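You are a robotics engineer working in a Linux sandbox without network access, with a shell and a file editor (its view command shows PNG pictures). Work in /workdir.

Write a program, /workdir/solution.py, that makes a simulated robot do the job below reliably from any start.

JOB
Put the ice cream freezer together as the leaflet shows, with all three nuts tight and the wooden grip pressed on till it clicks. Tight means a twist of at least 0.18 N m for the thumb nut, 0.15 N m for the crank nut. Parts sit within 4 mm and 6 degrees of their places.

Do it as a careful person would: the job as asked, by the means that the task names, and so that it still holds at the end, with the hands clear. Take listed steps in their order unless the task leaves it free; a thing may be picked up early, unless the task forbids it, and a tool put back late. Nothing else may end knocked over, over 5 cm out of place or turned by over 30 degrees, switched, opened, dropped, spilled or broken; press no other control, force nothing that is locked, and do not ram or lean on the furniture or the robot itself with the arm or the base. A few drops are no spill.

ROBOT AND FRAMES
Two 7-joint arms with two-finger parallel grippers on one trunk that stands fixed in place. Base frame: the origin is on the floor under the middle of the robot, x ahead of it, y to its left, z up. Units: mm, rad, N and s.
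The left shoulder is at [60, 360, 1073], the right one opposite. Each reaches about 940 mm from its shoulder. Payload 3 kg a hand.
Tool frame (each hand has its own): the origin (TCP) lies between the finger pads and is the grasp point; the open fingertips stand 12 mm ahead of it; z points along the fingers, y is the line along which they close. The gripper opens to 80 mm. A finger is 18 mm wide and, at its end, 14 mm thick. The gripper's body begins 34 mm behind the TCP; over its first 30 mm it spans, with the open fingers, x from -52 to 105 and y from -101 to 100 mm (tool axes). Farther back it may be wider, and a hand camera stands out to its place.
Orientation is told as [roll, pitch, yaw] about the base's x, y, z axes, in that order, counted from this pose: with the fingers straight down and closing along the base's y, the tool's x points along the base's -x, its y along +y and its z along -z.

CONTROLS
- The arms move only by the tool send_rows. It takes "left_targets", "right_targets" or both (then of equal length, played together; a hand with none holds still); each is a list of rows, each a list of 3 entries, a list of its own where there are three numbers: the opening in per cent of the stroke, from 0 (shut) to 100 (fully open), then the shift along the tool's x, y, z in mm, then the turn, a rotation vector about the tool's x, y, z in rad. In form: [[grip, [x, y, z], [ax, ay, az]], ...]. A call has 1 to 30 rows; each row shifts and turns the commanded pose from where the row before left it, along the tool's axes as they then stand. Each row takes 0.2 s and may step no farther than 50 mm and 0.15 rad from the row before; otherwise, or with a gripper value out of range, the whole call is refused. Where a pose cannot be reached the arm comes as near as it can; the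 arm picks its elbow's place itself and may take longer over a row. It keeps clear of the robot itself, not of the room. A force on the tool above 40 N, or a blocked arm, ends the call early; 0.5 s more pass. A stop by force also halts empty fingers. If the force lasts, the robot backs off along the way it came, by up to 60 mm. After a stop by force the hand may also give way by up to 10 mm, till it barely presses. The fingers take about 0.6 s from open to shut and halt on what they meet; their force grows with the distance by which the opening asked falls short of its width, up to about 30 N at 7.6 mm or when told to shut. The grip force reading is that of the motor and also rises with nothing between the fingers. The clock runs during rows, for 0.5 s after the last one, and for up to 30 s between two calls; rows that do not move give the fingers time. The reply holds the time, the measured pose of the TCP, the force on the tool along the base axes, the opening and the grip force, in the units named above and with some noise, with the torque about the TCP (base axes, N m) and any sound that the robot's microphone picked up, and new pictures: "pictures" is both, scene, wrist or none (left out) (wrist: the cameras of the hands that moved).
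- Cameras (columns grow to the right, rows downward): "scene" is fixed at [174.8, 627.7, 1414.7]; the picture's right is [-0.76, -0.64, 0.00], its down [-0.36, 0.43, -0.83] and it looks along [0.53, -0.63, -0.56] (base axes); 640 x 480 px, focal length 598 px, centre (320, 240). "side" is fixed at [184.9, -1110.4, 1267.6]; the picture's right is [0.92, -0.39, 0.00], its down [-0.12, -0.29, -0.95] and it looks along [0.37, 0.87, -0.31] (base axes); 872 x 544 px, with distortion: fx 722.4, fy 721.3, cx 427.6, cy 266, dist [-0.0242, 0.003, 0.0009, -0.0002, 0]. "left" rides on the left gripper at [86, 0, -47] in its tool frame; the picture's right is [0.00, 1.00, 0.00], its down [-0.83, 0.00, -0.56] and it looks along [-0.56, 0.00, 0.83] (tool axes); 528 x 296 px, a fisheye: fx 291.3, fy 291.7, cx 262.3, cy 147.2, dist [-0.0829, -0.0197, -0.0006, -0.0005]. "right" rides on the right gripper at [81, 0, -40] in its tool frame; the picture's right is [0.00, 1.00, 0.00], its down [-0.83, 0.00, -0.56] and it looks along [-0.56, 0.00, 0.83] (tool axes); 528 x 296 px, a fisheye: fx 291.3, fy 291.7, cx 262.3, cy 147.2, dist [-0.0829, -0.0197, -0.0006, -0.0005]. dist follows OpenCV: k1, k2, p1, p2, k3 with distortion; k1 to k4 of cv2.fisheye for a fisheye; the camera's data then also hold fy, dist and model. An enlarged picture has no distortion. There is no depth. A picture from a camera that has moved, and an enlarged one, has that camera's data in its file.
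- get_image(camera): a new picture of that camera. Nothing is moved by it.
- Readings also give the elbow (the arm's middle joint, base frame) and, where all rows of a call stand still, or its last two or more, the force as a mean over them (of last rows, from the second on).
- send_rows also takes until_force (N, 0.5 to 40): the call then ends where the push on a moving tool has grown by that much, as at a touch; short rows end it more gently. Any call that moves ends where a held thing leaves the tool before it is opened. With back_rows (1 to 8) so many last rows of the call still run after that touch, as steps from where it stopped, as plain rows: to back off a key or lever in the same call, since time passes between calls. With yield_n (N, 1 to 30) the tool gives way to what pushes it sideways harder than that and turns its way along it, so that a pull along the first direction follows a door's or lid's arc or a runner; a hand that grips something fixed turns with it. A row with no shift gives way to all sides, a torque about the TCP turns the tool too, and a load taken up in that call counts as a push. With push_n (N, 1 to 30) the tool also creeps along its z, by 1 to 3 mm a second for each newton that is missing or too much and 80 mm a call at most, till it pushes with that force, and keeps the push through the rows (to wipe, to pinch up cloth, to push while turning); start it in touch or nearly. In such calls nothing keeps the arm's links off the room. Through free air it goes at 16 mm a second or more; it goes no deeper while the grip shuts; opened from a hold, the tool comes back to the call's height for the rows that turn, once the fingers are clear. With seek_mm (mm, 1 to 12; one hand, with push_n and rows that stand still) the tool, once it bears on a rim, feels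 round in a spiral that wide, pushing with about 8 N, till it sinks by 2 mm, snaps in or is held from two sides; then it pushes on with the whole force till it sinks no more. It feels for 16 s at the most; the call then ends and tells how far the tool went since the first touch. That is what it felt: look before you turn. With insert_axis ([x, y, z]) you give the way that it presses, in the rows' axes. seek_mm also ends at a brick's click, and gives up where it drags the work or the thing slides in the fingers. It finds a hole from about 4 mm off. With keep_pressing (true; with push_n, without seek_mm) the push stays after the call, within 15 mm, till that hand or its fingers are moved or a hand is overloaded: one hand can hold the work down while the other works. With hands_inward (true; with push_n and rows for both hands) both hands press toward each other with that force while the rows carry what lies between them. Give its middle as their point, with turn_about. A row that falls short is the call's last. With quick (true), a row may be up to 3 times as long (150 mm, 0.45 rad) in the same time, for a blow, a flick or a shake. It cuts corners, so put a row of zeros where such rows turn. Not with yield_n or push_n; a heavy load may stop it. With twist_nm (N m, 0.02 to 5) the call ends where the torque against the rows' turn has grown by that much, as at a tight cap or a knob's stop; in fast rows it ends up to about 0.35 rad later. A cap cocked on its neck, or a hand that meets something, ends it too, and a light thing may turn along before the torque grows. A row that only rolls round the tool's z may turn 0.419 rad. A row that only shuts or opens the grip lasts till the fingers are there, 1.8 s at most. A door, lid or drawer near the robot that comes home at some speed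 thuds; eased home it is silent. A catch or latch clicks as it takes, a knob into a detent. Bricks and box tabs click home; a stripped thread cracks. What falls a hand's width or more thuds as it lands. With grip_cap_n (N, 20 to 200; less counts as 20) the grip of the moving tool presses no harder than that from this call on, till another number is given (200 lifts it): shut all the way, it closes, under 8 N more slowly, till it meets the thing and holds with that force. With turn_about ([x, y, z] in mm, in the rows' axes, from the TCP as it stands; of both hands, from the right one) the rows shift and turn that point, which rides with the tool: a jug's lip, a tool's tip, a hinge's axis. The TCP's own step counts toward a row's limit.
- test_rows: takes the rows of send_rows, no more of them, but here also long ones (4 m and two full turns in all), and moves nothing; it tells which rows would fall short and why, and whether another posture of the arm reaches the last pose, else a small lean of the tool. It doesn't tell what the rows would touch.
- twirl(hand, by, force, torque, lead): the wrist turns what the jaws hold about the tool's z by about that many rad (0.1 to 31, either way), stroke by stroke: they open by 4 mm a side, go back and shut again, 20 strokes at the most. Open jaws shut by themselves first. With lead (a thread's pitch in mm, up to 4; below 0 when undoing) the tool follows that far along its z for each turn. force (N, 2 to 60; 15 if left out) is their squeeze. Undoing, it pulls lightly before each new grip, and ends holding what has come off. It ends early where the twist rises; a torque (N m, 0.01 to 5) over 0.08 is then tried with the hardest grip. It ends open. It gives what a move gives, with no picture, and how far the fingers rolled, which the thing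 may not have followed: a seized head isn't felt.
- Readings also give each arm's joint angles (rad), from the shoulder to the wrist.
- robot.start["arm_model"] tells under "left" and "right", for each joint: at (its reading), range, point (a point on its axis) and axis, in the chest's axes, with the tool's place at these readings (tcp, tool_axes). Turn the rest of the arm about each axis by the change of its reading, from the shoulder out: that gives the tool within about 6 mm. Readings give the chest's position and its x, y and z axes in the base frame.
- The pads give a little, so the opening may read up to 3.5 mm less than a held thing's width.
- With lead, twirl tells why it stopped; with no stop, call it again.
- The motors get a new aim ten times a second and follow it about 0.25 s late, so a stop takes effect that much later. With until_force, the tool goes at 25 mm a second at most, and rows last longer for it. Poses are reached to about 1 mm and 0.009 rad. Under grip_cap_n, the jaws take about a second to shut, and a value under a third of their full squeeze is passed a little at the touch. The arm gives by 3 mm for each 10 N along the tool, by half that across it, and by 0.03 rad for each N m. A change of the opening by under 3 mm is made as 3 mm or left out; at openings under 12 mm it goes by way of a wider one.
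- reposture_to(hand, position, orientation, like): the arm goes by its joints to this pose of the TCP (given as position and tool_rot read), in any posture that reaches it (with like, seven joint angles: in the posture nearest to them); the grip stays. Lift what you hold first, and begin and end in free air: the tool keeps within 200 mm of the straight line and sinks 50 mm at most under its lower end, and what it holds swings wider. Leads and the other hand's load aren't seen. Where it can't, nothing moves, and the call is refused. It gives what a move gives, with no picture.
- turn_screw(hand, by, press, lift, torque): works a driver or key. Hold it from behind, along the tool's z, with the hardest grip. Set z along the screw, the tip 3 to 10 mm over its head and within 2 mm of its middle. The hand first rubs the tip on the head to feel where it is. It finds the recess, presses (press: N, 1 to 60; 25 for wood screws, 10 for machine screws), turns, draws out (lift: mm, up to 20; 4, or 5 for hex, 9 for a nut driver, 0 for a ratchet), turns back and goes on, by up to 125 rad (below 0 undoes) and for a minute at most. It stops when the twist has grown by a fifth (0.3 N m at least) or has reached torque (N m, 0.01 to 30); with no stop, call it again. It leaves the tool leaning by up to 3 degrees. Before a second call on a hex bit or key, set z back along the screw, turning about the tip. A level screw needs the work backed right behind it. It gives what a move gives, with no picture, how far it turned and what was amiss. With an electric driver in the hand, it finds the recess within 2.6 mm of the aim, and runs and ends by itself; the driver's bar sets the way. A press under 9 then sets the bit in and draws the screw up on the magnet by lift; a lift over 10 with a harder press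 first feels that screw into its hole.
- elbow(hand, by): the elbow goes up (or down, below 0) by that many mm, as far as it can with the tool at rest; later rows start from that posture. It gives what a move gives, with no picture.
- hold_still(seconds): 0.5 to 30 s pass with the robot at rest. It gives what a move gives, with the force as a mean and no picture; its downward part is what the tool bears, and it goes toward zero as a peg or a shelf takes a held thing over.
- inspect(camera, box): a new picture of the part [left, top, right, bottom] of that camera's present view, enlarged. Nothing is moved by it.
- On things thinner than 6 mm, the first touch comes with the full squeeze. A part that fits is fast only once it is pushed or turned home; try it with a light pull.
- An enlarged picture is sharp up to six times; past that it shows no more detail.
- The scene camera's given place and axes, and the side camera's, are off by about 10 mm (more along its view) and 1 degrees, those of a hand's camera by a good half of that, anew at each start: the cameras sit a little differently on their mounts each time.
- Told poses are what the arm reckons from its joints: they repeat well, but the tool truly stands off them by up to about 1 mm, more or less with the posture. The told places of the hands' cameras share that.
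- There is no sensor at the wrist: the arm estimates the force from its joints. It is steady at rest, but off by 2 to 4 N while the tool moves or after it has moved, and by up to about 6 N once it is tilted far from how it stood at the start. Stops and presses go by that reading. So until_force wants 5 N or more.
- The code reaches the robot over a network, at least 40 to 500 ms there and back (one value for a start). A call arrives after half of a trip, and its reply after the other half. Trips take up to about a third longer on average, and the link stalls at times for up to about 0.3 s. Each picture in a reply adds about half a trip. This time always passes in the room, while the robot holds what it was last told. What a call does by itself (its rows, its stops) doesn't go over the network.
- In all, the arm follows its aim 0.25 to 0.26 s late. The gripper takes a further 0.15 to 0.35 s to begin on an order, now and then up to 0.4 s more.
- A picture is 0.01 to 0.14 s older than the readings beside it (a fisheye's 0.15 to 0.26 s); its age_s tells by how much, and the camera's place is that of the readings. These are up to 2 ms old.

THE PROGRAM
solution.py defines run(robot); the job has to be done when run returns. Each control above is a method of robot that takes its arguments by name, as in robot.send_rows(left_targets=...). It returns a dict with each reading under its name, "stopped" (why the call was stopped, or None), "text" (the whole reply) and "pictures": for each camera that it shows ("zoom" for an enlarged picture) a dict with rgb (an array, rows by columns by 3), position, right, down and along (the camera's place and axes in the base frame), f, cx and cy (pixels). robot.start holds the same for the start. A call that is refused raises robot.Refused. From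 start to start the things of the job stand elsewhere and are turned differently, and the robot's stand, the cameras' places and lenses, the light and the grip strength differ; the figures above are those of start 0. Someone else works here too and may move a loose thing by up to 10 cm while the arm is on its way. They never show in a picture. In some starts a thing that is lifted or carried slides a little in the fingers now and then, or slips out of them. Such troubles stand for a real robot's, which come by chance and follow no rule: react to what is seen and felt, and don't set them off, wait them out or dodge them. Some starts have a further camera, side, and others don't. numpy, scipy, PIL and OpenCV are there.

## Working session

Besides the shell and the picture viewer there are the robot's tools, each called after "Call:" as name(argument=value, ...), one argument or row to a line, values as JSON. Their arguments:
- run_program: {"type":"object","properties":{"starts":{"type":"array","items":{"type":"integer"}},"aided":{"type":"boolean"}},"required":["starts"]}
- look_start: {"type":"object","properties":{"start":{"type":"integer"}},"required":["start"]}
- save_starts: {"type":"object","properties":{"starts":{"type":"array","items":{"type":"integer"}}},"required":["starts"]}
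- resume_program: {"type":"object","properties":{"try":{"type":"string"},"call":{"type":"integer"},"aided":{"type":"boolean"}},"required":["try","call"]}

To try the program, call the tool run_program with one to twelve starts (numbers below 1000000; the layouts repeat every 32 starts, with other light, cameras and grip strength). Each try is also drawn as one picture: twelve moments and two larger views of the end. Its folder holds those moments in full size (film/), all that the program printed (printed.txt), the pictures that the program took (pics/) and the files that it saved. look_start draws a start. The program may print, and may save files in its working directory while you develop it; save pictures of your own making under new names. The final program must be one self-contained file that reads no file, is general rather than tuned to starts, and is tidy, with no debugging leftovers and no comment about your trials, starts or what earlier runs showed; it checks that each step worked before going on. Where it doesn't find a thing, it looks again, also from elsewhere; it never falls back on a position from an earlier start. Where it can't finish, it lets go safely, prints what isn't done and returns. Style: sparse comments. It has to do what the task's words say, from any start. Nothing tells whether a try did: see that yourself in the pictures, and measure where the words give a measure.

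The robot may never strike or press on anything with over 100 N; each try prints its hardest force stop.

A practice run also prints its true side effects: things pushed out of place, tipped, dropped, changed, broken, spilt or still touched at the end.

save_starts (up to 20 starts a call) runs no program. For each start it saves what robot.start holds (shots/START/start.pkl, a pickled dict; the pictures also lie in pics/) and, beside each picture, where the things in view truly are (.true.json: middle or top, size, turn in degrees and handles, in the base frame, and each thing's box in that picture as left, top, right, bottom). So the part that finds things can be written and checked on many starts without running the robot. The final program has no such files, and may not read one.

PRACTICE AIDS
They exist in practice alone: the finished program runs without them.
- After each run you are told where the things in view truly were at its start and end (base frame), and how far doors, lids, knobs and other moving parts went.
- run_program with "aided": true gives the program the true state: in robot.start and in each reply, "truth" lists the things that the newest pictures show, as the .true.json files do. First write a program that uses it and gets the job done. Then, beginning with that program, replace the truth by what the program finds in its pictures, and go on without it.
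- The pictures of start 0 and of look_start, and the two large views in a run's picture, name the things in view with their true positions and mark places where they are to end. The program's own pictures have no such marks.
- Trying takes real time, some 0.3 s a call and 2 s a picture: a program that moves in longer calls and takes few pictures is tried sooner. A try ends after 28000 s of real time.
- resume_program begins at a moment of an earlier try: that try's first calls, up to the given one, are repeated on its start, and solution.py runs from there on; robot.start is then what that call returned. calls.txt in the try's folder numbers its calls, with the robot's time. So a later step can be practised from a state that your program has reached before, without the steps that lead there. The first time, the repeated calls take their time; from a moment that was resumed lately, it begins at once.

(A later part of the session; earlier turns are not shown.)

Call:
run_program(
  starts=[46,78,72,83,91,88,79,64,65,66,67,68],
)

```text
start 46: the program ran to its end; ended at 1514 s after 762 calls; force stops 0; side effects: none; picture: runs/037_start46/film.png
truly, at the start (base frame, mm): freezer tub middle [783.0, 9.0, 820.0], turned -89.0 degrees; cream can middle [839.0, 220.0, 799.0], turned -87.0 degrees; dasher middle [647.0, 210.0, 831.0], turned -99.0 degrees; can lid middle [665.0, 336.0, 754.0], turned -105.0 degrees; bridge middle [947.0, -247.0, 761.0], turned -59.0 degrees; crank arm middle [786.0, -261.0, 759.0], turned -75.0 degrees; thumb nut middle [660.0, -164.0, 748.0], turned 39.0 degrees; thumb nut middle [584.0, -127.0, 748.0], turned -11.0 degrees; crank nut middle [715.0, -169.0, 748.0], turned -38.0 degrees; wooden grip middle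 [638.0, -325.0, 762.0], turned -28.0 degrees
truly, at the end (base frame, mm): freezer tub middle [691.0, 20.0, 820.0], turned -73.0 degrees; cream can middle [692.0, 21.0, 819.0], turned -63.0 degrees; dasher middle [693.0, 21.0, 854.0], turned -49.0 degrees; can lid middle [692.0, 21.0, 884.0], turned -98.0 degrees; bridge middle [692.0, 20.0, 896.0], turned 107.0 degrees; crank arm middle [666.0, -9.0, 937.0], turned -133.0 degrees; thumb nut middle [722.0, -77.0, 890.0], turned 112.0 degrees; thumb nut middle [661.0, 118.0, 890.0], turned 22.0 degrees; crank nut middle [692.0, 20.0, 938.0], turned 137.0 degrees; wooden grip middle [638.0, -39.0, 952.0], turned 5.0 degrees
While mounting the crank arm: the crank arm slipped out of the fingers.

start 78: the program ran to its end; ended at 1395 s after 666 calls; force stops 0; side effects: none; picture: runs/037_start78/film.png
truly, at the start (base frame, mm): freezer tub middle [783.0, 9.0, 820.0], turned -89.0 degrees; cream can middle [839.0, 220.0, 799.0], turned -87.0 degrees; dasher middle [647.0, 210.0, 831.0], turned -99.0 degrees; can lid middle [665.0, 336.0, 754.0], turned -105.0 degrees; bridge middle [947.0, -247.0, 761.0], turned -59.0 degrees; crank arm middle [786.0, -261.0, 759.0], turned -75.0 degrees; thumb nut middle [660.0, -164.0, 748.0], turned 39.0 degrees; thumb nut middle [584.0, -127.0, 748.0], turned -11.0 degrees; crank nut middle [715.0, -169.0, 748.0], turned -38.0 degrees; wooden grip middle [638.0, -325.0, 762.0], turned -28.0 degrees
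truly, at the end (base frame, mm): freezer tub middle [682.0, 29.0, 820.0], turned -73.0 degrees; cream can middle [683.0, 29.0, 819.0], turned -71.0 degrees; dasher middle [684.0, 29.0, 854.0], turned -141.0 degrees; can lid middle [683.0, 29.0, 884.0], turned -120.0 degrees; bridge middle [682.0, 28.0, 896.0], turned -73.0 degrees; crank arm middle [656.0, 0.0, 937.0], turned -134.0 degrees; thumb nut middle [652.0, 126.0, 890.0], turned -69.0 degrees; thumb nut middle [712.0, -69.0, 890.0], turned -158.0 degrees; crank nut middle [683.0, 28.0, 938.0], turned -89.0 degrees; wooden grip middle [627.0, -29.0, 952.0], turned 6.0 degrees

start 72: the program ran to its end; ended at 305 s after 139 calls; force stops 0; side effects: none; picture: runs/037_start72/film.png
truly, at the start (base frame, mm): freezer tub middle [787.0, 17.0, 820.0], turned -102.0 degrees; cream can middle [851.0, 235.0, 799.0], turned -101.0 degrees; dasher middle [618.0, 235.0, 831.0], turned -79.0 degrees; can lid middle [818.0, 403.0, 754.0], turned -70.0 degrees; bridge middle [944.0, -265.0, 761.0], turned -53.0 degrees; crank arm middle [694.0, -192.0, 759.0], turned -116.0 degrees; thumb nut middle [581.0, -85.0, 748.0], turned -5.0 degrees; thumb nut middle [577.0, -206.0, 748.0], turned 34.0 degrees; crank nut middle [701.0, -290.0, 748.0], turned -1.0 degrees; wooden grip middle [635.0, -283.0, 762.0], turned -23.0 degrees
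truly, at the end (base frame, mm): freezer tub middle [787.0, 17.0, 820.0], turned -102.0 degrees; cream can middle [851.0, 235.0, 799.0], turned -101.0 degrees; dasher middle [618.0, 235.0, 831.0], turned -79.0 degrees; can lid middle [818.0, 403.0, 754.0], turned -70.0 degrees; bridge middle [790.0, -300.0, 761.0], turned -113.0 degrees; crank arm middle [694.0, -192.0, 759.0], turned -116.0 degrees; thumb nut middle [581.0, -85.0, 748.0], turned -5.0 degrees; thumb nut middle [577.0, -206.0, 748.0], turned 34.0 degrees; crank nut middle [701.0, -290.0, 748.0], turned -1.0 degrees; wooden grip middle [635.0, -283.0, 762.0], turned -23.0 degrees
While drawing the tub within reach: the wooden grip is out of reach.
While drawing the tub within reach: the wooden grip is out of reach.
While drawing the tub within reach: the wooden grip is out of reach.
While drawing the tub within reach: the wooden grip is out of reach.
While drawing the tub within reach: the wooden grip is out of reach.
While drawing the tub within reach: the wooden grip is out of reach.
While drawing the tub within reach: the wooden grip is out of reach.
While drawing the tub within reach: the wooden grip is out of reach.
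Not done: drawing the tub within reach, mounting the can, mounting the dasher, mounting the lid, mounting the bridge, mounting the thumb nut, tightening the thumb nut, mounting the thumb nut, tightening the thumb nut, mounting the crank arm, mounting the crank nut, tightening the crank nut, mounting the wooden grip, pressing the wooden grip on, setting the crank as shown

start 83: the program ran to its end; ended at 1409 s after 690 calls; force stops 0; side effects: none; picture: runs/037_start83/film.png
truly, at the start (base frame, mm): freezer tub middle [757.0, 21.0, 820.0], turned -102.0 degrees; cream can middle [844.0, 277.0, 799.0], turned -79.0 degrees; dasher middle [697.0, 254.0, 831.0], turned -104.0 degrees; can lid middle [677.0, 373.0, 754.0], turned -71.0 degrees; bridge middle [940.0, -268.0, 761.0], turned -64.0 degrees; crank arm middle [723.0, -246.0, 759.0], turned -103.0 degrees; thumb nut middle [677.0, -146.0, 748.0], turned -37.0 degrees; thumb nut middle [653.0, -203.0, 748.0], turned 19.0 degrees; crank nut middle [616.0, -326.0, 748.0], turned -5.0 degrees; wooden grip middle [596.0, -260.0, 762.0], turned 10.0 degrees
truly, at the end (base frame, mm): freezer tub middle [658.0, 19.0, 820.0], turned -85.0 degrees; cream can middle [659.0, 20.0, 819.0], turned -55.0 degrees; dasher middle [660.0, 19.0, 854.0], turned -150.0 degrees; can lid middle [659.0, 19.0, 884.0], turned -96.0 degrees; bridge middle [659.0, 19.0, 896.0], turned -85.0 degrees; crank arm middle [627.0, -4.0, 937.0], turned -144.0 degrees; thumb nut middle [667.0, -83.0, 890.0], turned -34.0 degrees; thumb nut middle [649.0, 121.0, 890.0], turned -80.0 degrees; crank nut middle [659.0, 19.0, 938.0], turned -144.0 degrees; wooden grip middle [594.0, -28.0, 952.0], turned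 36.0 degrees

start 91: the program ran to its end; ended at 1549 s after 785 calls; force stops 0; side effects: none; picture: runs/037_start91/film.png
truly, at the start (base frame, mm): freezer tub middle [797.0, 35.0, 820.0], turned -89.0 degrees; cream can middle [831.0, 244.0, 799.0], turned -82.0 degrees; dasher middle [647.0, 115.0, 831.0], turned -82.0 degrees; can lid middle [846.0, 379.0, 754.0], turned -95.0 degrees; bridge middle [926.0, -240.0, 761.0], turned -92.0 degrees; crank arm middle [808.0, -165.0, 759.0], turned -88.0 degrees; thumb nut middle [700.0, -166.0, 748.0], turned 20.0 degrees; thumb nut middle [647.0, -104.0, 748.0], turned -37.0 degrees; crank nut middle [710.0, -220.0, 748.0], turned -4.0 degrees; wooden grip middle [626.0, -359.0, 762.0], turned 3.0 degrees
truly, at the end (base frame, mm): freezer tub middle [692.0, 17.0, 820.0], turned -72.0 degrees; cream can middle [693.0, 17.0, 819.0], turned -79.0 degrees; dasher middle [693.0, 17.0, 854.0], turned -139.0 degrees; can lid middle [693.0, 17.0, 884.0], turned -121.0 degrees; bridge middle [692.0, 17.0, 896.0], turned -72.0 degrees; crank arm middle [666.0, -12.0, 937.0], turned -132.0 degrees; thumb nut middle [724.0, -80.0, 890.0], turned 18.0 degrees; thumb nut middle [660.0, 114.0, 890.0], turned -162.0 degrees; crank nut middle [693.0, 17.0, 938.0], turned -177.0 degrees; wooden grip middle [639.0, -42.0, 952.0], turned 34.0 degrees

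start 88: the program ran to its end; ended at 1821 s after 791 calls; force stops 0; side effects: none; picture: runs/037_start88/film.png
truly, at the start (base frame, mm): freezer tub middle [745.0, 18.0, 820.0], turned -73.0 degrees; cream can middle [796.0, 239.0, 799.0], turned -70.0 degrees; dasher middle [652.0, 234.0, 831.0], turned -45.0 degrees; can lid middle [826.0, 367.0, 754.0], turned -110.0 degrees; bridge middle [919.0, -201.0, 761.0], turned -89.0 degrees; crank arm middle [804.0, -199.0, 759.0], turned -107.0 degrees; thumb nut middle [717.0, -169.0, 748.0], turned -20.0 degrees; thumb nut middle [729.0, -246.0, 748.0], turned -31.0 degrees; crank nut middle [637.0, -188.0, 748.0], turned -27.0 degrees; wooden grip middle [662.0, -288.0, 762.0], turned 20.0 degrees
truly, at the end (base frame, mm): freezer tub middle [672.0, 19.0, 820.0], turned -74.0 degrees; cream can middle [673.0, 20.0, 819.0], turned -84.0 degrees; dasher middle [672.0, 19.0, 854.0], turned -49.0 degrees; can lid middle [673.0, 19.0, 884.0], turned -168.0 degrees; bridge middle [672.0, 18.0, 896.0], turned -74.0 degrees; crank arm middle [645.0, -10.0, 937.0], turned -133.0 degrees; thumb nut middle [700.0, -79.0, 890.0], turned 71.0 degrees; thumb nut middle [644.0, 117.0, 890.0], turned 12.0 degrees; crank nut middle [672.0, 19.0, 938.0], turned -88.0 degrees; wooden grip middle [618.0, -40.0, 952.0], turned 53.0 degrees
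While drawing the tub within reach: the bridge slipped out of the fingers.
While mounting the lid: the lid slipped out of the fingers.
While mounting the lid: the lid is not where it was expected.
While mounting the lid: the lid slipped out of the fingers.

start 79: the program ran to its end; ended at 1514 s after 761 calls; force stops 0; side effects: none; picture: runs/037_start79/film.png
truly, at the start (base frame, mm): freezer tub middle [772.0, 28.0, 820.0], turned -79.0 degrees; cream can middle [845.0, 242.0, 799.0], turned -108.0 degrees; dasher middle [607.0, 152.0, 831.0], turned -83.0 degrees; can lid middle [620.0, 371.0, 754.0], turned -80.0 degrees; bridge middle [918.0, -258.0, 761.0], turned -55.0 degrees; crank arm middle [711.0, -216.0, 759.0], turned -100.0 degrees; thumb nut middle [580.0, -62.0, 748.0], turned -19.0 degrees; thumb nut middle [577.0, -165.0, 748.0], turned 15.0 degrees; crank nut middle [652.0, -357.0, 748.0], turned 9.0 degrees; wooden grip middle [803.0, -365.0, 762.0], turned -19.0 degrees
truly, at the end (base frame, mm): freezer tub middle [701.0, -10.0, 820.0], turned -69.0 degrees; cream can middle [701.0, -9.0, 819.0], turned -77.0 degrees; dasher middle [702.0, -9.0, 854.0], turned -136.0 degrees; can lid middle [702.0, -9.0, 884.0], turned -57.0 degrees; bridge middle [701.0, -10.0, 896.0], turned -69.0 degrees; crank arm middle [677.0, -40.0, 937.0], turned -130.0 degrees; thumb nut middle [738.0, -105.0, 890.0], turned -105.0 degrees; thumb nut middle [664.0, 85.0, 890.0], turned -21.0 degrees; crank nut middle [702.0, -10.0, 938.0], turned -157.0 degrees; wooden grip middle [650.0, -71.0, 952.0], turned -1.0 degrees
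While mounting the lid: the lid slipped out of the fingers.

start 64: the program ran to its end; ended at 1505 s after 728 calls; force stops 0; side effects: none; picture: runs/037_start64/film.png
truly, at the start (base frame, mm): freezer tub middle [783.0, 31.0, 820.0], turned -91.0 degrees; cream can middle [790.0, 232.0, 799.0], turned -93.0 degrees; dasher middle [628.0, 168.0, 831.0], turned -90.0 degrees; can lid middle [793.0, 349.0, 754.0], turned -67.0 degrees; bridge middle [799.0, -265.0, 761.0], turned -90.0 degrees; crank arm middle [748.0, -231.0, 759.0], turned -89.0 degrees; thumb nut middle [616.0, -165.0, 748.0], turned 25.0 degrees; thumb nut middle [580.0, -217.0, 748.0], turned -18.0 degrees; crank nut middle [610.0, -341.0, 748.0], turned 4.0 degrees; wooden grip middle [682.0, -305.0, 762.0], turned -26.0 degrees
truly, at the end (base frame, mm): freezer tub middle [690.0, -1.0, 820.0], turned -75.0 degrees; cream can middle [690.0, -1.0, 819.0], turned -109.0 degrees; dasher middle [692.0, -1.0, 854.0], turned -51.0 degrees; can lid middle [691.0, -1.0, 884.0], turned -96.0 degrees; bridge middle [690.0, -2.0, 896.0], turned -75.0 degrees; crank arm middle [664.0, -29.0, 937.0], turned -134.0 degrees; thumb nut middle [663.0, 97.0, 890.0], turned 20.0 degrees; thumb nut middle [717.0, -100.0, 890.0], turned -69.0 degrees; crank nut middle [691.0, -1.0, 938.0], turned -179.0 degrees; wooden grip middle [635.0, -59.0, 952.0], turned 4.0 degrees
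While mounting the dasher: the dasher slipped out of the fingers.
While mounting the thumb nut: the thumb nut is not where it was expected.

start 65: the program ran to its end; ended at 1439 s after 687 calls; force stops 0; side effects: none; picture: runs/037_start65/film.png
truly, at the start (base frame, mm): freezer tub middle [797.0, 20.0, 820.0], turned -96.0 degrees; cream can middle [821.0, 234.0, 799.0], turned -83.0 degrees; dasher middle [709.0, 221.0, 831.0], turned -83.0 degrees; can lid middle [822.0, 373.0, 754.0], turned -94.0 degrees; bridge middle [818.0, -289.0, 761.0], turned -82.0 degrees; crank arm middle [720.0, -238.0, 759.0], turned -78.0 degrees; thumb nut middle [597.0, -130.0, 748.0], turned -18.0 degrees; thumb nut middle [662.0, -159.0, 748.0], turned -26.0 degrees; crank nut middle [615.0, -288.0, 748.0], turned 2.0 degrees; wooden grip middle [749.0, -322.0, 762.0], turned -2.0 degrees
truly, at the end (base frame, mm): freezer tub middle [662.0, 28.0, 820.0], turned -80.0 degrees; cream can middle [662.0, 29.0, 819.0], turned -117.0 degrees; dasher middle [663.0, 29.0, 854.0], turned -147.0 degrees; can lid middle [662.0, 29.0, 884.0], turned -129.0 degrees; bridge middle [662.0, 29.0, 896.0], turned 100.0 degrees; crank arm middle [632.0, 4.0, 937.0], turned -141.0 degrees; thumb nut middle [680.0, -72.0, 890.0], turned -74.0 degrees; thumb nut middle [644.0, 129.0, 890.0], turned -30.0 degrees; crank nut middle [663.0, 29.0, 938.0], turned -141.0 degrees; wooden grip middle [600.0, -22.0, 952.0], turned 21.0 degrees

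start 66: the program ran to its end; ended at 1709 s after 744 calls; force stops 0; side effects: none; picture: runs/037_start66/film.png
truly, at the start (base frame, mm): freezer tub middle [768.0, 4.0, 820.0], turned -84.0 degrees; cream can middle [807.0, 243.0, 799.0], turned -95.0 degrees; dasher middle [641.0, 251.0, 831.0], turned -97.0 degrees; can lid middle [727.0, 412.0, 754.0], turned -69.0 degrees; bridge middle [850.0, -297.0, 761.0], turned -108.0 degrees; crank arm middle [690.0, -200.0, 759.0], turned -76.0 degrees; thumb nut middle [619.0, -65.0, 748.0], turned -11.0 degrees; thumb nut middle [616.0, -121.0, 748.0], turned -29.0 degrees; crank nut middle [629.0, -194.0, 748.0], turned 3.0 degrees; wooden grip middle [615.0, -296.0, 762.0], turned 6.0 degrees
truly, at the end (base frame, mm): freezer tub middle [671.0, 49.0, 820.0], turned -65.0 degrees; cream can middle [671.0, 51.0, 819.0], turned -96.0 degrees; dasher middle [672.0, 51.0, 854.0], turned -131.0 degrees; can lid middle [672.0, 51.0, 884.0], turned -92.0 degrees; bridge middle [671.0, 49.0, 896.0], turned -65.0 degrees; crank arm middle [649.0, 17.0, 937.0], turned -124.0 degrees; thumb nut middle [628.0, 142.0, 890.0], turned -20.0 degrees; thumb nut middle [714.0, -43.0, 890.0], turned -60.0 degrees; crank nut middle [671.0, 50.0, 939.0], turned 129.0 degrees; wooden grip middle [626.0, -16.0, 952.0], turned 46.0 degrees

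start 67: the program ran to its end; ended at 2046 s after 943 calls; force stops 0; side effects: none; picture: runs/037_start67/film.png
truly, at the start (base frame, mm): freezer tub middle [816.0, 35.0, 820.0], turned -95.0 degrees; cream can middle [842.0, 259.0, 799.0], turned -96.0 degrees; dasher middle [631.0, 144.0, 831.0], turned -51.0 degrees; can lid middle [807.0, 396.0, 754.0], turned -112.0 degrees; bridge middle [856.0, -276.0, 761.0], turned -79.0 degrees; crank arm middle [770.0, -254.0, 759.0], turned -115.0 degrees; thumb nut middle [640.0, -146.0, 748.0], turned 27.0 degrees; thumb nut middle [575.0, -121.0, 748.0], turned -10.0 degrees; crank nut middle [650.0, -223.0, 748.0], turned 37.0 degrees; wooden grip middle [643.0, -290.0, 762.0], turned -12.0 degrees
truly, at the end (base frame, mm): freezer tub middle [692.0, 21.0, 820.0], turned -79.0 degrees; cream can middle [694.0, 21.0, 819.0], turned -85.0 degrees; dasher middle [693.0, 22.0, 854.0], turned 34.0 degrees; can lid middle [693.0, 21.0, 884.0], turned -155.0 degrees; bridge middle [692.0, 21.0, 896.0], turned -79.0 degrees; crank arm middle [663.0, -4.0, 937.0], turned -139.0 degrees; thumb nut middle [711.0, -80.0, 890.0], turned 11.0 degrees; thumb nut middle [674.0, 121.0, 890.0], turned 56.0 degrees; crank nut middle [693.0, 21.0, 938.0], turned -94.0 degrees; wooden grip middle [632.0, -31.0, 952.0], turned 13.0 degrees
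While mounting the lid: the lid slipped out of the fingers.
While mounting the thumb nut: the thumb nut does not go on.
While mounting the crank arm: the crank arm slipped out of the fingers.

start 68: the program ran to its end; ended at 1449 s after 670 calls; force stops 0; side effects: none; picture: runs/037_start68/film.png
truly, at the start (base frame, mm): freezer tub middle [744.0, 31.0, 820.0], turned -85.0 degrees; cream can middle [886.0, 270.0, 799.0], turned -84.0 degrees; dasher middle [683.0, 218.0, 831.0], turned -78.0 degrees; can lid middle [720.0, 369.0, 754.0], turned -99.0 degrees; bridge middle [857.0, -296.0, 761.0], turned -116.0 degrees; crank arm middle [698.0, -224.0, 759.0], turned -106.0 degrees; thumb nut middle [674.0, -126.0, 748.0], turned -11.0 degrees; thumb nut middle [616.0, -171.0, 748.0], turned -21.0 degrees; crank nut middle [614.0, -324.0, 748.0], turned 29.0 degrees; wooden grip middle [737.0, -317.0, 762.0], turned 14.0 degrees
truly, at the end (base frame, mm): freezer tub middle [661.0, 29.0, 820.0], turned -75.0 degrees; cream can middle [662.0, 29.0, 819.0], turned -70.0 degrees; dasher middle [663.0, 29.0, 854.0], turned -142.0 degrees; can lid middle [662.0, 29.0, 884.0], turned -129.0 degrees; bridge middle [661.0, 29.0, 896.0], turned -75.0 degrees; crank arm middle [634.0, 1.0, 937.0], turned -136.0 degrees; thumb nut middle [635.0, 127.0, 890.0], turned -116.0 degrees; thumb nut middle [687.0, -70.0, 890.0], turned -68.0 degrees; crank nut middle [662.0, 29.0, 938.0], turned -136.0 degrees; wooden grip middle [605.0, -27.0, 952.0], turned 43.0 degrees
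```

```bash
cd /workdir/runs; cat 037_start72/log.txt | cut -c1-200 | head -70; for s in 46 78 83 91 88 79 64 65 66 67 68; do echo == $s; grep -E "!!!|HEARD|STOP|fetch|make room|tightened|pressed|END|studied" 037_start$s/log.txt | cut -c1-170; done
```

```text
0 c0 ===== finding the parts 01:20:08 1
11 c12 search tub [786.3 17.4 740.0 y-101.3 l0.0] 0.88
60 c29 search bridge [946.0 -266.7 740.0 y-52.7 l0.0] 0.87
60 c29 search lid [817.5 404.1 740.0 y0.0 l0.0] 0.91
60 c29 search can [851.4 236.7 740.0 y-3.5 l0.0] 0.87
60 c29 search crank arm [712.4 -157.5 740.0 y-116.1 l0.0] 0.95
60 c29 search thumb nut [577.9 -206.5 740.0 y0.0 l0.0] 1.0
60 c29 search thumb nut [581.4 -84.3 740.0 y0.0 l0.0] 0.94
60 c29 search dasher [617.2 235.7 740.0 y11.0 l0.0] 0.97
60 c29 search wooden grip [981.8 -24.5 740.0 y-0.0 l0.0] 0.82
60 c29 search crank nut [702.3 -290.0 740.0 y-0.0 l0.0] 1.0
60 c29 left [ 7.24 -2.28 -6.05 -0.02  0.74 -0.14]
60 c29 right [-0.79  3.45 -6.31  0.71 -0.94 -0.63]
60 c29 ===== drawing the tub within reach 01:25:57 61
100 c33 fetch [981.8 -24.5 740.0 y-0.0 l0.0]
100 c33 !!! While drawing the tub within reach: the wooden grip is out of reach.
114 c41   tub at [786.5 18.2 740.3 y-101.5 l0.0]
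124 c45 fetch [981.8 -24.5 740.0 y-0.0 l0.0]
124 c45 !!! While drawing the tub within reach: the wooden grip is out of reach.
137 c53   tub at [786.7 18.0 740.3 y-101.5 l0.0]
147 c57 fetch [981.8 -24.5 740.0 y-0.0 l0.0]
147 c57 !!! While drawing the tub within reach: the wooden grip is out of reach.
160 c65   tub at [786.7 18.2 740.3 y-101.5 l0.0]
170 c69 fetch [981.8 -24.5 740.0 y-0.0 l0.0]
170 c69 !!! While drawing the tub within reach: the wooden grip is out of reach.
183 c77   tub at [786.4 18.3 740.2 y-101.5 l0.0]
193 c81 fetch [981.8 -24.5 740.0 y-0.0 l0.0]
193 c81 !!! While drawing the tub within reach: the wooden grip is out of reach.
206 c89   tub at [786.8 18.2 740.2 y-101.5 l0.0]
216 c93 fetch [981.8 -24.5 740.0 y-0.0 l0.0]
216 c93 !!! While drawing the tub within reach: the wooden grip is out of reach.
229 c101   tub at [786.6 18.3 740.2 y-101.5 l0.1]
239 c105 take right bridge [945.6 -266.4 740.2 y-52.8 l0.0] tool [941.9 -266.8 790.0 y7.2 l37.5]
249 c108   fit1 bridge agree 0.92 shift [-2.05  0.98 -0.26] turn [ 0.01 -0.03  0.05]
252 c111   fit2 bridge agree 0.89 shift [ 0.04  0.22 -0.13] turn [ 0.02 -0.06 -0.02]
255 c113   feel free [940.3 -266.3 789.4 y7.2 l37.4] off [ 0.4  -0.64 -0.21] F [ 0.8 -1.9  1.9] o 44.9
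258 c115   held 29.6 [-1.1  1.2  2.7] [-0.0 -0.2 -0.1 y-0.0 l0.3]
264 c117   feel TOUCH [787.8 -296.7 789.9 y-52.8 l37.9] off [0.07 0.32 6.05] F [ 0.  -0.6  2. ] o 29.6
266 c119 set down [790.0 -300.0 740.0 y-112.8 l0.0]
274 c122 fetch [981.8 -24.5 740.0 y-0.0 l0.0]
274 c122 !!! While drawing the tub within reach: the wooden grip is out of reach.
287 c130   tub at [786.9 18.4 740.3 y-101.5 l0.1]
297 c134 fetch [981.8 -24.5 740.0 y-0.0 l0.0]
297 c134 !!! While drawing the tub within reach: the wooden grip is out of reach.
297 c134 !!! Not done: drawing the tub within reach, mounting the can, mounting the dasher, mounting the lid, mounting the bridge, mounting the thumb nut, tightening the thumb nut, mounting the thumb 
305 c139 END
== 46
732 c378   tightened SS.S elbows 397.9 406.0
977 c484   tightened .S.SS elbows 397.9 406.0
1005 c501    HEARD thud
1005 c501    STOP stopped in row 9 (right hand): the held thing left the tool; the commanded pose is now the measured one
1005 c501 !!! While mounting the crank arm: the crank arm slipped out of the fingers.
1050 c519 studied crank arm [768.7 -201.7 740.8 y-65.8 l0.0]
1375 c667   tightened .S.SS elbows 397.9 526.0
1457 c729    HEARD snap
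1462 c733   pressed snap
1514 c762 END
== 78
680 c333   tightened S.S elbows 397.2 446.2
923 c436   tightened ....S elbows 397.2 446.2
1271 c591   tightened ..S..SSS elbows 397.2 549.9
1357 c650    HEARD snap
1361 c653   pressed snap
1395 c666 END
== 83
707 c356   tightened ...S elbows 435.1 385.2
942 c451   tightened .SS elbows 435.1 408.9
1267 c600   tightened S.SS elbows 435.1 550.9
1354 c662    HEARD snap
1358 c665   pressed snap
1409 c690 END
== 91
833 c448   tightened ...S elbows 441.1 388.1
1081 c549   tightened ..SSS elbows 441.1 388.1
1422 c701   tightened ..SSS.S elbows 441.1 440.2
1511 c767    HEARD snap
1516 c771   pressed snap
1549 c785 END
== 88
151 c52    STOP stopped in row 14 (right hand): the held thing left the tool; the commanded pose is now the measured one
151 c52 !!! While drawing the tub within reach: the bridge slipped out of the fingers.
208 c71 studied bridge [834.5 -282.4 740.4 y51.7 l0.0]
451 c192    STOP stopped in row 5 (left hand): the held thing left the tool; the commanded pose is now the measured one
451 c192 !!! While mounting the lid: the lid slipped out of the fingers.
489 c208 !!! While mounting the lid: the lid is not where it was expected.
533 c229    STOP stopped in row 5 (left hand): the held thing left the tool; the commanded pose is now the measured one
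533 c229 !!! While mounting the lid: the lid slipped out of the fingers.
953 c420   tightened .SS elbows 442.9 425.0
1236 c528   tightened .S..S..S elbows 442.9 456.2
1661 c702   tightened .S.SS.S..SSSS elbows 442.9 548.0
1756 c761    HEARD snap
1764 c766   pressed snap
1821 c791 END
== 79
420 c213    HEARD thud
420 c213    STOP stopped in row 13 (left hand): the held thing left the tool; the commanded pose is now the measured one
420 c213 !!! While mounting the lid: the lid slipped out of the fingers.
841 c437   tightened S..SS elbows 414.1 395.0
1075 c534   tightened ..S elbows 414.1 395.0
1402 c686   tightened ....S elbows 414.1 460.0
1485 c746    HEARD snap
1490 c750   pressed snap
1514 c761 END
== 64
272 c130    STOP stopped in row 5 (left hand): the held thing left the tool; the commanded pose is now the measured one
272 c130 !!! While mounting the dasher: the dasher slipped out of the fingers.
333 c147 studied dasher [626.6 166.0 740.3 y7.1 l0.1]
557 c284 !!! While mounting the thumb nut: the thumb nut is not where it was expected.
593 c300 studied thumb nut [648.1 -234.2 740.3 y-3.6 l0.0]
839 c403   tightened S.S.S elbows 422.9 390.0
1066 c498   tightened ..S elbows 422.9 437.2
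1395 c651   tightened S.SSS elbows 422.9 515.0
1477 c713    HEARD snap
1482 c717   pressed snap
1505 c728 END
== 65
730 c361   tightened SS.S elbows 406.8 369.0
989 c466   tightened S.SSSS elbows 406.8 479.1
1314 c613   tightened S...S elbows 406.8 496.0
1398 c669    HEARD snap
1403 c673   pressed snap
1439 c687 END
== 66
886 c396   tightened .S.SS elbows 423.9 402.1
1168 c503   tightened SSSS elbows 423.9 403.0
1552 c660   tightened S.S..S elbows 423.9 440.9
1664 c726    HEARD snap
1670 c730   pressed snap
1709 c744 END
== 67
473 c210    STOP stopped in row 6 (left hand): the held thing left the tool; the commanded pose is now the measured one
473 c210 !!! While mounting the lid: the lid slipped out of the fingers.
892 c393   tightened ..S elbows 452.1 433.9
1058 c518 !!! While mounting the thumb nut: the thumb nut does not go on.
1115 c540 studied thumb nut [575.9 -121.0 740.2 y-19.6 l0.0]
1421 c668   tightened ..S elbows 452.1 433.9
1449 c682    STOP stopped in row 5 (right hand): the held thing left the tool; the commanded pose is now the measured one
1449 c682 !!! While mounting the crank arm: the crank arm slipped out of the fingers.
1500 c700 studied crank arm [818.6 -177.5 741.0 y-140.5 l0.1]
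1873 c851   tightened .S...S elbows 452.1 538.9
1981 c914    HEARD snap
1988 c918   pressed snap
2046 c943 END
== 68
703 c334   tightened ..S elbows 371.1 438.2
959 c431   tightened ......S elbows 371.1 441.0
1316 c591   tightened .....S..S elbows 371.1 500.0
1407 c652    HEARD snap
1413 c656   pressed snap
1449 c670 END
```

```bash
cd /workdir/runs; for s in 66 65 88; do echo == $s; awk '/===== mounting the crank nut/,/===== mounting the wooden/' 037_start$s/log.txt | cut -c1-260; done; ls 037_start66 | head -20
```

```text
== 66
1232 c543 ===== mounting the crank nut 02:12:13 155
1246 c546 take right crank nut [630.2 -193.6 740.0 y0.0 l0.0] tool [630.2 -193.6 755.0 y45.0 l0.0]
1256 c549   fit52 crank nut agree 0.94 shift [-0.93 -1.15  1.76] turn [ 0.   -0.01  0.  ]
1260 c552   fit53 crank nut agree 0.93 shift [ 0.25  0.2  -0.66] turn [ 0.02 -0.02 -0.  ]
1264 c555   feel free [630.1 -195.3 755.2 y44.6 l0.3] off [ 0.58 -0.8  -0.92] F [-1.2  0.4  0.5] o 45.0
1271 c560   held 28.5 [-1.   0.4 -0.7] [-0.1 -0.1 -0.3 y-0.2 l0.2]
1281 c568   fit54 crank nut (held) agree 0.97 shift [ 0.74  0.03 -0.16] turn [-0.19 -0.26 -0.  ]
1281 c568   fit55 dasher agree 1.00 shift [ 0.61  0.08 -0.05] turn [ 0.01 -0.    0.07]
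1281 c568   in hand [-0.7 -0.5 -0.1 y-0.2 l0.5] goals [670.7 49.8 937.7 y-20.0 l0.0]
1292 c574   feel TOUCH [671.9 50.5 952.9 y24.9 l0.6] off [0.29 0.31 4.11] F [-1.3 -1.1  1.8] o 28.5
1302 c582   fit56 crank nut agree 0.94 shift [-0.09 -1.39  0.54] turn [ 0.02 -0.    0.  ]
1302 c582   confirmed [-0.09 -1.38  0.54] [670.6 48.4 938.2 y-65.0 l0.0]
1302 c582 ===== tightening the crank nut 02:15:15 161
1310 c588   fit57 crank arm agree 0.95 shift [ 0.81 -1.    0.05] turn [-0.17  0.06  0.21]
1325 c590   feel free [626.6 -16.3 925.6 y57.3 l48.5] off [ 0.04  0.13 -0.24] F [-1.9 -0.5  1.1] o 44.5
1337 c597   fit58 crank nut agree 0.92 shift [ 0.01  1.82 -1.15] turn [ 0.   -0.03 -0.  ]
1346 c602   feel free [670.6 50.4 952.0 y-78.7 l0.0] off [-0.06  0.15  0.44] F [-0.5  0.5  0.8] o 38.2
1452 c630    TEXT ['fingers rolled: 0.803', 'strokes: 1']
1452 c630   bears 0.16 False [671.5 50.5 951.2 y-124.8 l0.4]
1473 c636    TEXT ['fingers rolled: 0.803', 'strokes: 1']
1473 c636   bears 0.16 False [670.6 50.7 952.1 y-124.6 l0.5]
1508 c644    TEXT ['fingers rolled: 0.035', 'strokes: 2', 'stopped: the twist at the wrist rose to the torque asked for']
1508 c644   bears 0.16 True [671.1 49.5 951.7 y-88.6 l0.6]
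1533 c655   fit59 crank nut agree 0.94 shift [ 0.77  0.4  -0.43] turn [ 0.02 -0.01  0.  ]
1538 c657   elbow right [ 250.1 -440.9 1326. ] [-0.81  1.39]
1540 c658    TEXT ['right hand out of reach, approached as far as the arm can: row 1']
1552 c660   tightened S.S..S elbows 423.9 440.9
1563 c667   fit60 crank arm agree 0.97 shift [-0.47  0.13  0.89] turn [ 0.44 -0.14 -1.09]
1563 c667 ===== mounting the wooden grip 02:30:50 177
== 65
1043 c507 ===== mounting the crank nut 02:01:57 145
1053 c510 take right crank nut [616.1 -288.5 740.0 y-0.0 l0.0] tool [616.1 -288.5 755.0 y45.0 l0.0]
1064 c513   fit48 crank nut agree 0.93 shift [-1.57  0.08  1.06] turn [-0.   -0.01  0.  ]
1067 c516   fit49 crank nut agree 0.91 shift [ 0.17  0.34 -0.72] turn [ 0.01 -0.02  0.  ]
1070 c518   feel free [615.0 -288.1 755.3 y45.2 l0.3] off [ 0.29 -0.06 -0.04] F [ 0.7 -0.5 -0.1] o 44.9
1073 c520   held 28.6 [0.1 1.5 0.4] [-0.2 -0.1 0.0 y0.1 l0.3]
1082 c528   fit50 crank nut (held) agree 0.94 shift [ 0.29  0.15 -0.48] turn [ 0.18 -0.06  0.  ]
1082 c528   fit51 dasher agree 0.97 shift [ 1.01 -0.38  0.08] turn [ 0.   -0.    0.66]
1082 c528   in hand [-0.5 -0.2 0.5 y0.1 l0.2] goals [659.9 27.6 937.1 y40.7 l0.0]
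1089 c534   feel TOUCH [660.4 28.1 951.2 y85.4 l0.2] off [ 0.3  -0.03  3.59] F [0.9 1.5 2. ] o 28.6
1097 c542   fit52 crank nut agree 0.90 shift [ 0.26 -0.46 -0.29] turn [ 0.01 -0.05 -0.  ]
1097 c542   confirmed [ 0.27 -0.45 -0.29] [660.2 27.2 936.8 y-79.3 l0.0]
1097 c542 ===== tightening the crank nut 02:04:14 153
1105 c548   fit53 crank arm agree 0.94 shift [ 1.   -0.08 -0.29] turn [-0.49  0.08 -0.13]
1119 c550   feel free [599.5 -23.1 926.7 y38.6 l48.7] off [ 0.3  -0.46  0.4 ] F [-0.2 -1.2  1.3] o 44.5
1131 c557   fit54 crank nut agree 0.88 shift [1.83 2.66 0.39] turn [-0.   -0.03 -0.  ]
1138 c562   feel free [662.5 29.4 951.6 y-94.8 l0.3] off [ 0.5  -0.43 -0.14] F [ 0.9  0.7 -1.1] o 37.7
1235 c587    TEXT ['fingers rolled: 0.803', 'strokes: 1']
1235 c587   bears 0.16 False [662.0 30.0 952.4 y-140.4 l0.2]
1276 c597    TEXT ['fingers rolled: 0.035', 'strokes: 2', 'stopped: the twist at the wrist rose to the torque asked for']
1276 c597   bears 0.16 True [662.0 27.4 951.8 y-104.6 l0.4]
1298 c608   fit55 crank nut agree 0.92 shift [ 1.91 -0.28 -0.49] turn [ 0.03 -0.01  0.  ]
1302 c610   elbow right [ 196.8 -348.1 1368.8] [-0.43  0.97]
1303 c611    TEXT ['right hand out of reach, approached as far as the arm can: row 1']
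1314 c613   tightened S...S elbows 406.8 496.0
1323 c620   fit56 crank arm agree 0.95 shift [ 0.39  0.31 -0.01] turn [-0.03 -0.48 -1.8 ]
1323 c620 ===== mounting the wooden grip 02:17:28 169
== 88
1297 c569 ===== mounting the crank nut 02:10:02 203
1308 c572 take right crank nut [637.5 -189.5 740.0 y0.0 l0.0] tool [637.5 -189.5 755.0 y-75.0 l0.0]
1318 c575   fit56 crank nut agree 0.94 shift [-0.21  2.    1.07] turn [-0.01  0.    0.  ]
1322 c578   fit57 crank nut agree 0.92 shift [-0.04 -0.11 -0.16] turn [-0.03 -0.   -0.  ]
1326 c581   feel free [637.1 -187.5 756.0 y-75.3 l0.2] off [-0.12  0.09  0.13] F [ 1.4  1.4 -0.3] o 44.8
1329 c583   held 28.4 [0.4 0.5 0.8] [-0.1 0.3 -0.1 y-0.1 l0.2]
1343 c592   fit58 crank nut (held) agree 0.96 shift [ 0.67  0.29 -0.04] turn [0.75 0.06 0.01]
1343 c592   fit59 dasher agree 1.00 shift [-0.01  0.13  0.04] turn [0.  0.  0.8]
1343 c592   in hand [-0.2 1.0 -0.1 y-0.1 l0.8] goals [671.0 18.9 936.8 y150.5 l0.0]
1352 c598   feel TOUCH [672.2 19.6 952.2 y75.7 l0.9] off [ 0.69 -0.16  4.33] F [-0.4 -0.7  0.9] o 28.4
1361 c606   fit60 crank nut agree 0.97 shift [-0.05 -0.71 -0.11] turn [-0.01 -0.04  0.  ]
1361 c606   confirmed [-0.04 -0.71 -0.11] [670.9 18.1 936.7 y-74.5 l0.0]
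1361 c606 ===== tightening the crank nut 02:12:48 208
1369 c612   fit61 crank arm agree 0.95 shift [-0.21 -0.02 -0.61] turn [-0.01 -0.02 -1.35]
1386 c616   feel free [614.3 -36.8 926.3 y43.5 l48.8] off [-0.13  0.26  0.12] F [-0.7 -0.1  0. ] o 45.2
1399 c623   fit62 crank nut agree 0.87 shift [ 1.39  1.07 -1.03] turn [-0.01  0.01 -0.  ]
1407 c628   feel free [673.0 19.0 950.2 y-90.3 l0.2] off [ 0.67 -0.22  0.05] F [-1.4 -0.4 -0.7] o 38.0
1488 c650    TEXT ['fingers rolled: 0.803', 'strokes: 1']
1488 c650   bears 0.16 False [672.0 19.8 950.3 y-135.7 l0.3]
1511 c656    TEXT ['fingers rolled: 0.803', 'strokes: 1']
1511 c656   bears 0.16 False [671.4 19.3 949.7 y-135.4 l0.3]
1523 c660    TEXT ['fingers rolled: 0.803', 'strokes: 1']
1523 c660   bears 0.16 False [671.8 19.6 950.1 y-135.6 l0.1]
1544 c666    TEXT ['fingers rolled: 0.803', 'strokes: 1']
1544 c666   bears 0.16 False [671.2 18.5 950.1 y-135.8 l0.4]
1572 c674    TEXT ['fingers rolled: 0.803', 'strokes: 1']
1572 c674   bears 0.16 False [671.9 18.7 950.4 y-135.8 l0.4]
1586 c678    TEXT ['fingers rolled: 0.803', 'strokes: 1']
1586 c678   bears 0.16 False [671.8 18.4 950.3 y-136.0 l0.6]
1600 c682    TEXT ['fingers rolled: 0.803', 'strokes: 1']
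1600 c682   bears 0.16 False [672.0 18.6 950.3 y-136.0 l0.3]
1619 c686    TEXT ['fingers rolled: 0.035', 'strokes: 2', 'stopped: the twist at the wrist rose to the torque asked for']
1619 c686   bears 0.16 True [672.1 18.2 949.8 y-103.2 l0.4]
1643 c697   fit63 crank nut agree 0.93 shift [ 1.9  -0.67 -0.9 ] turn [-0.01  0.   -0.  ]
1648 c699   elbow right [ 237.9 -423.9 1339.2] [-0.79  1.42]
1650 c700    TEXT ['right hand out of reach, approached as far as the arm can: row 1']
1661 c702   tightened .S.SS.S..SSSS elbows 442.9 548.0
1670 c708   fit64 crank arm agree 0.98 shift [-1.05  0.19  0.13] turn [-0.03 -0.36 -3.74]
1670 c708 ===== mounting the wooden grip 02:31:39 223
calls.txt
film
film.png
fit001.jpg
fit002.jpg
fit003.jpg
fit004.jpg
fit005.jpg
fit006.jpg
fit007.jpg
fit008.jpg
fit009.jpg
fit010.jpg
fit011.jpg
fit012.jpg
fit013.jpg
fit014.jpg
fit015.jpg
fit016.jpg
fit017.jpg
```

View /workdir/runs/037_start66/film.png

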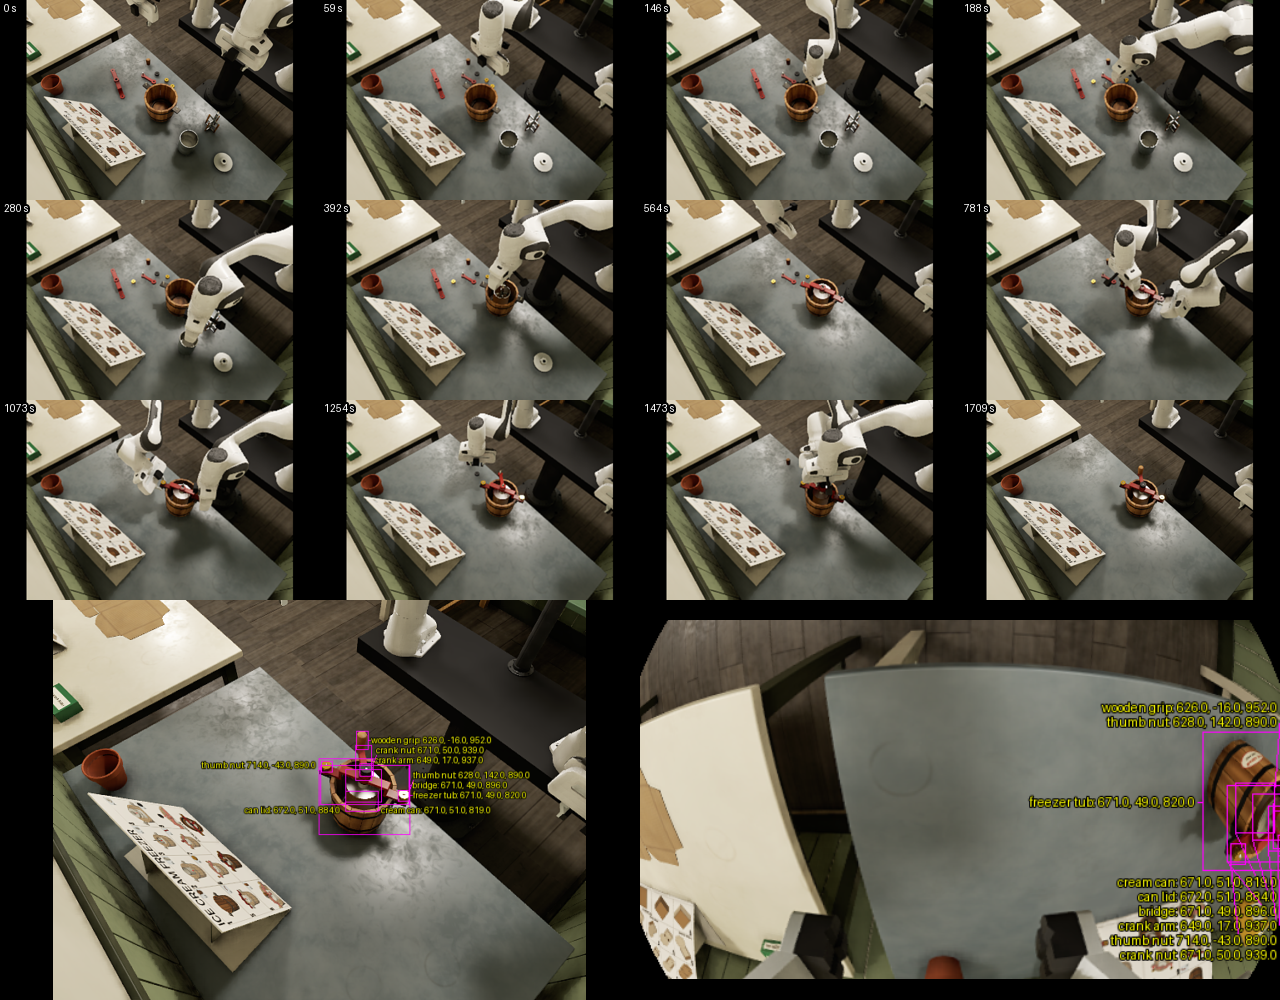

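```bash
cd /workdir; ls dev | tr '\n' ' '; echo; ls runs | tr '\n' ' '; echo; ls runs/037_start66 | grep -v fit | tr '\n' ' '; echo; sed -n 600,668p runs/037_start66/calls.txt | tr '\n' ';' | tr -s ' '; echo; awk '/===== tightening the crank nut/,/===== mounting the wooden/' runs/037_start79/log.txt | cut -c1-200; cat dev/build.py
```

```text
base.py build.py cal0.py cal1.pkl cal1.py cal2.py cal3.pkl cal3.py cal4.py cal5.pkl cal5.py col1.py dimfit.py dims1.py dims2.py dims3.py dims4.py e1.py e2.py e3.py e4.py e5.py e6.py ed.py exp_drop.py fake.py leaf1.py lib.py m.jpg mont.py off1.py par1.pkl par2.pkl par3.pkl per1.py per2.py scan1.py scan2.py scan3.py scan4.py t14.py t143.py t45.py t69.py tfar.py tmp1.py tw.py vis0.py xh.py z_debug.py 
002_start1 004_start0 005_start0 006_start0 007_start0 008_start0 009_start0 010_start0 011_start0 012_start0 013_start0 014_start1 014_start11 014_start14 014_start20 014_start23 014_start28 014_start4 014_start8 015_start0 016_start0 017_start0 018_start0 019_start0 020_start0 021_start0 022_start0 023_start0 023_start1 024_start0 024_start2 024_start3 024_start5 025_start0 025_start10 025_start11 025_start12 025_start13 025_start2 025_start4 025_start5 025_start6 025_start7 025_start8 025_start9 026_start4 027_start4 028_start4 029_start0 029_start1 029_start10 029_start12 029_start14 029_start15 029_start16 029_start17 029_start18 029_start3 029_start4 029_start9 030_start19 030_start21 030_start27 030_start32 030_start33 030_start35 030_start36 030_start37 030_start40 030_start42 030_start43 030_start45 031_start43 032_start43 033_start43 034_start14 035_start14 036_start46 036_start51 036_start69 036_start77 037_start46 037_start64 037_start65 037_start66 037_start67 037_start68 037_start72 037_start78 037_start79 037_start83 037_start88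 037_start91 
calls.txt film film.png log.txt pics printed.txt solution.py state0.pkl state138.pkl state177.pkl state216.pkl state260.pkl state29.pkl state329.pkl state396.pkl state434.pkl state503.pkl state543.pkl state582.pkl state667.pkl state708.pkl state730.pkl state99.pkl 
600 1343.1 s send_rows;601 1344.2 s send_rows;602 1346.3 s send_rows;603 1347.5 s send_rows;604 1348.5 s send_rows;605 1349.6 s send_rows;606 1350.7 s send_rows;607 1353.7 s send_rows;608 1358.0 s send_rows;609 1362.1 s send_rows;610 1366.7 s send_rows;611 1371.0 s send_rows;612 1375.7 s send_rows;613 1379.9 s send_rows;614 1384.5 s send_rows;615 1389.0 s send_rows;616 1393.4 s send_rows;617 1397.5 s send_rows;618 1401.7 s send_rows;619 1406.0 s send_rows;620 1410.5 s send_rows;621 1414.8 s send_rows;622 1419.2 s send_rows;623 1423.7 s send_rows;624 1427.9 s send_rows;625 1432.3 s send_rows;626 1436.7 s send_rows;627 1440.2 s send_rows;628 1443.3 s send_rows;629 1445.5 s send_rows;630 1452.0 s twirl;631 1455.5 s send_rows;632 1459.6 s send_rows;633 1463.1 s send_rows;634 1465.0 s send_rows;635 1466.7 s send_rows;636 1473.1 s twirl;637 1476.2 s send_rows;638 1481.2 s send_rows;639 1484.7 s send_rows;640 1488.8 s send_rows;641 1491.9 s send_rows;642 1493.2 s send_rows;643 1495.2 s send_rows;644 1508.5 s twirl;645 1509.8 s send_rows;646 1515.3 s send_rows;647 1521.2 s send_rows;648 1522.8 s send_rows;649 1524.5 s send_rows;650 1527.9 s send_rows;651 1529.3 s hold_still;652 1529.8 s inspect;653 1531.3 s send_rows;654 1532.8 s hold_still;655 1533.2 s inspect;656 1535.5 s send_rows;657 1537.8 s send_rows;658 1540.5 s elbow;659 1546.1 s send_rows;660 1552.4 s send_rows;661 1557.2 s send_rows;662 1558.3 s send_rows;663 1559.7 s hold_still;664 1560.1 s inspect;665 1561.6 s send_rows;666 1563.0 s hold_still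;667 1563.4 s inspect;668 1575.2 s send_rows;
1183 c613 ===== tightening the crank nut 02:06:59 177
1189 c619   fit61 crank arm agree 0.93 shift [0.64 0.48 0.08] turn [-0.48  0.4  -0.28]
1201 c621   feel free [650.8 -70.7 924.7 y52.2 l48.8] off [-0.2   0.53 -0.08] F [-1.4  0.   1.1] o 45.2
1212 c628   fit62 crank nut agree 0.91 shift [-1.04  1.12  0.17] turn [0.01 0.01 0.  ]
1220 c633   feel free [699.4 -7.9 951.4 y-83.3 l0.2] off [-0.44  0.63 -0.01] F [ 0.4 -1.1 -1.2] o 37.6
1361 c669    TEXT ['fingers rolled: 0.07', 'strokes: 3', 'stopped: the twist at the wrist rose to the torque asked for']
1361 c669   bears 0.16 True [700.9 -9.2 951.1 y-99.1 l0.3]
1383 c680   fit63 crank nut agree 0.93 shift [ 1.02 -1.    0.9 ] turn [ 0.02 -0.    0.  ]
1386 c682   elbow right [ 240.8 -460.  1325.8] [-0.91  1.41]
1389 c683    TEXT ['right hand out of reach, approached as far as the arm can: row 1']
1394 c684   elbow left [ 370.1  338.  1173. ] [-0.19  1.37]
1396 c685    TEXT ['left hand out of reach, approached as far as the arm can: row 1']
1402 c686   tightened ....S elbows 414.1 460.0
1410 c692   fit64 crank arm agree 0.97 shift [-0.39 -1.01  1.21] turn [ 0.45 -0.1  -1.21]
1410 c692 ===== mounting the wooden grip 02:21:49 192
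"""build.py [final] | [resume RUN CALL FIRST LAST] ; extra patch in dev/patch.py if 'patch' given"""
import glob,sys
a=sys.argv[1:];s=''.join(open(f).read() for f in sorted(glob.glob('/workdir/src/[a-y]_*.py')))
if 'final' not in a:
    s+=open('/workdir/dev/z_debug.py').read()
    s+='RESUME = '+(repr((open(f'/workdir/runs/{a[1]}/state{a[2]}.pkl','rb').read(),int(a[3]),int(a[4]))) if a and a[0]=='resume' else 'None')+'\n'
    if 'patch' in a: s+=open('/workdir/dev/patch.py').read()
compile(s,'solution.py','exec');open('/workdir/solution.py','w').write(s);print(len(s.split('\n')),'lines')
```

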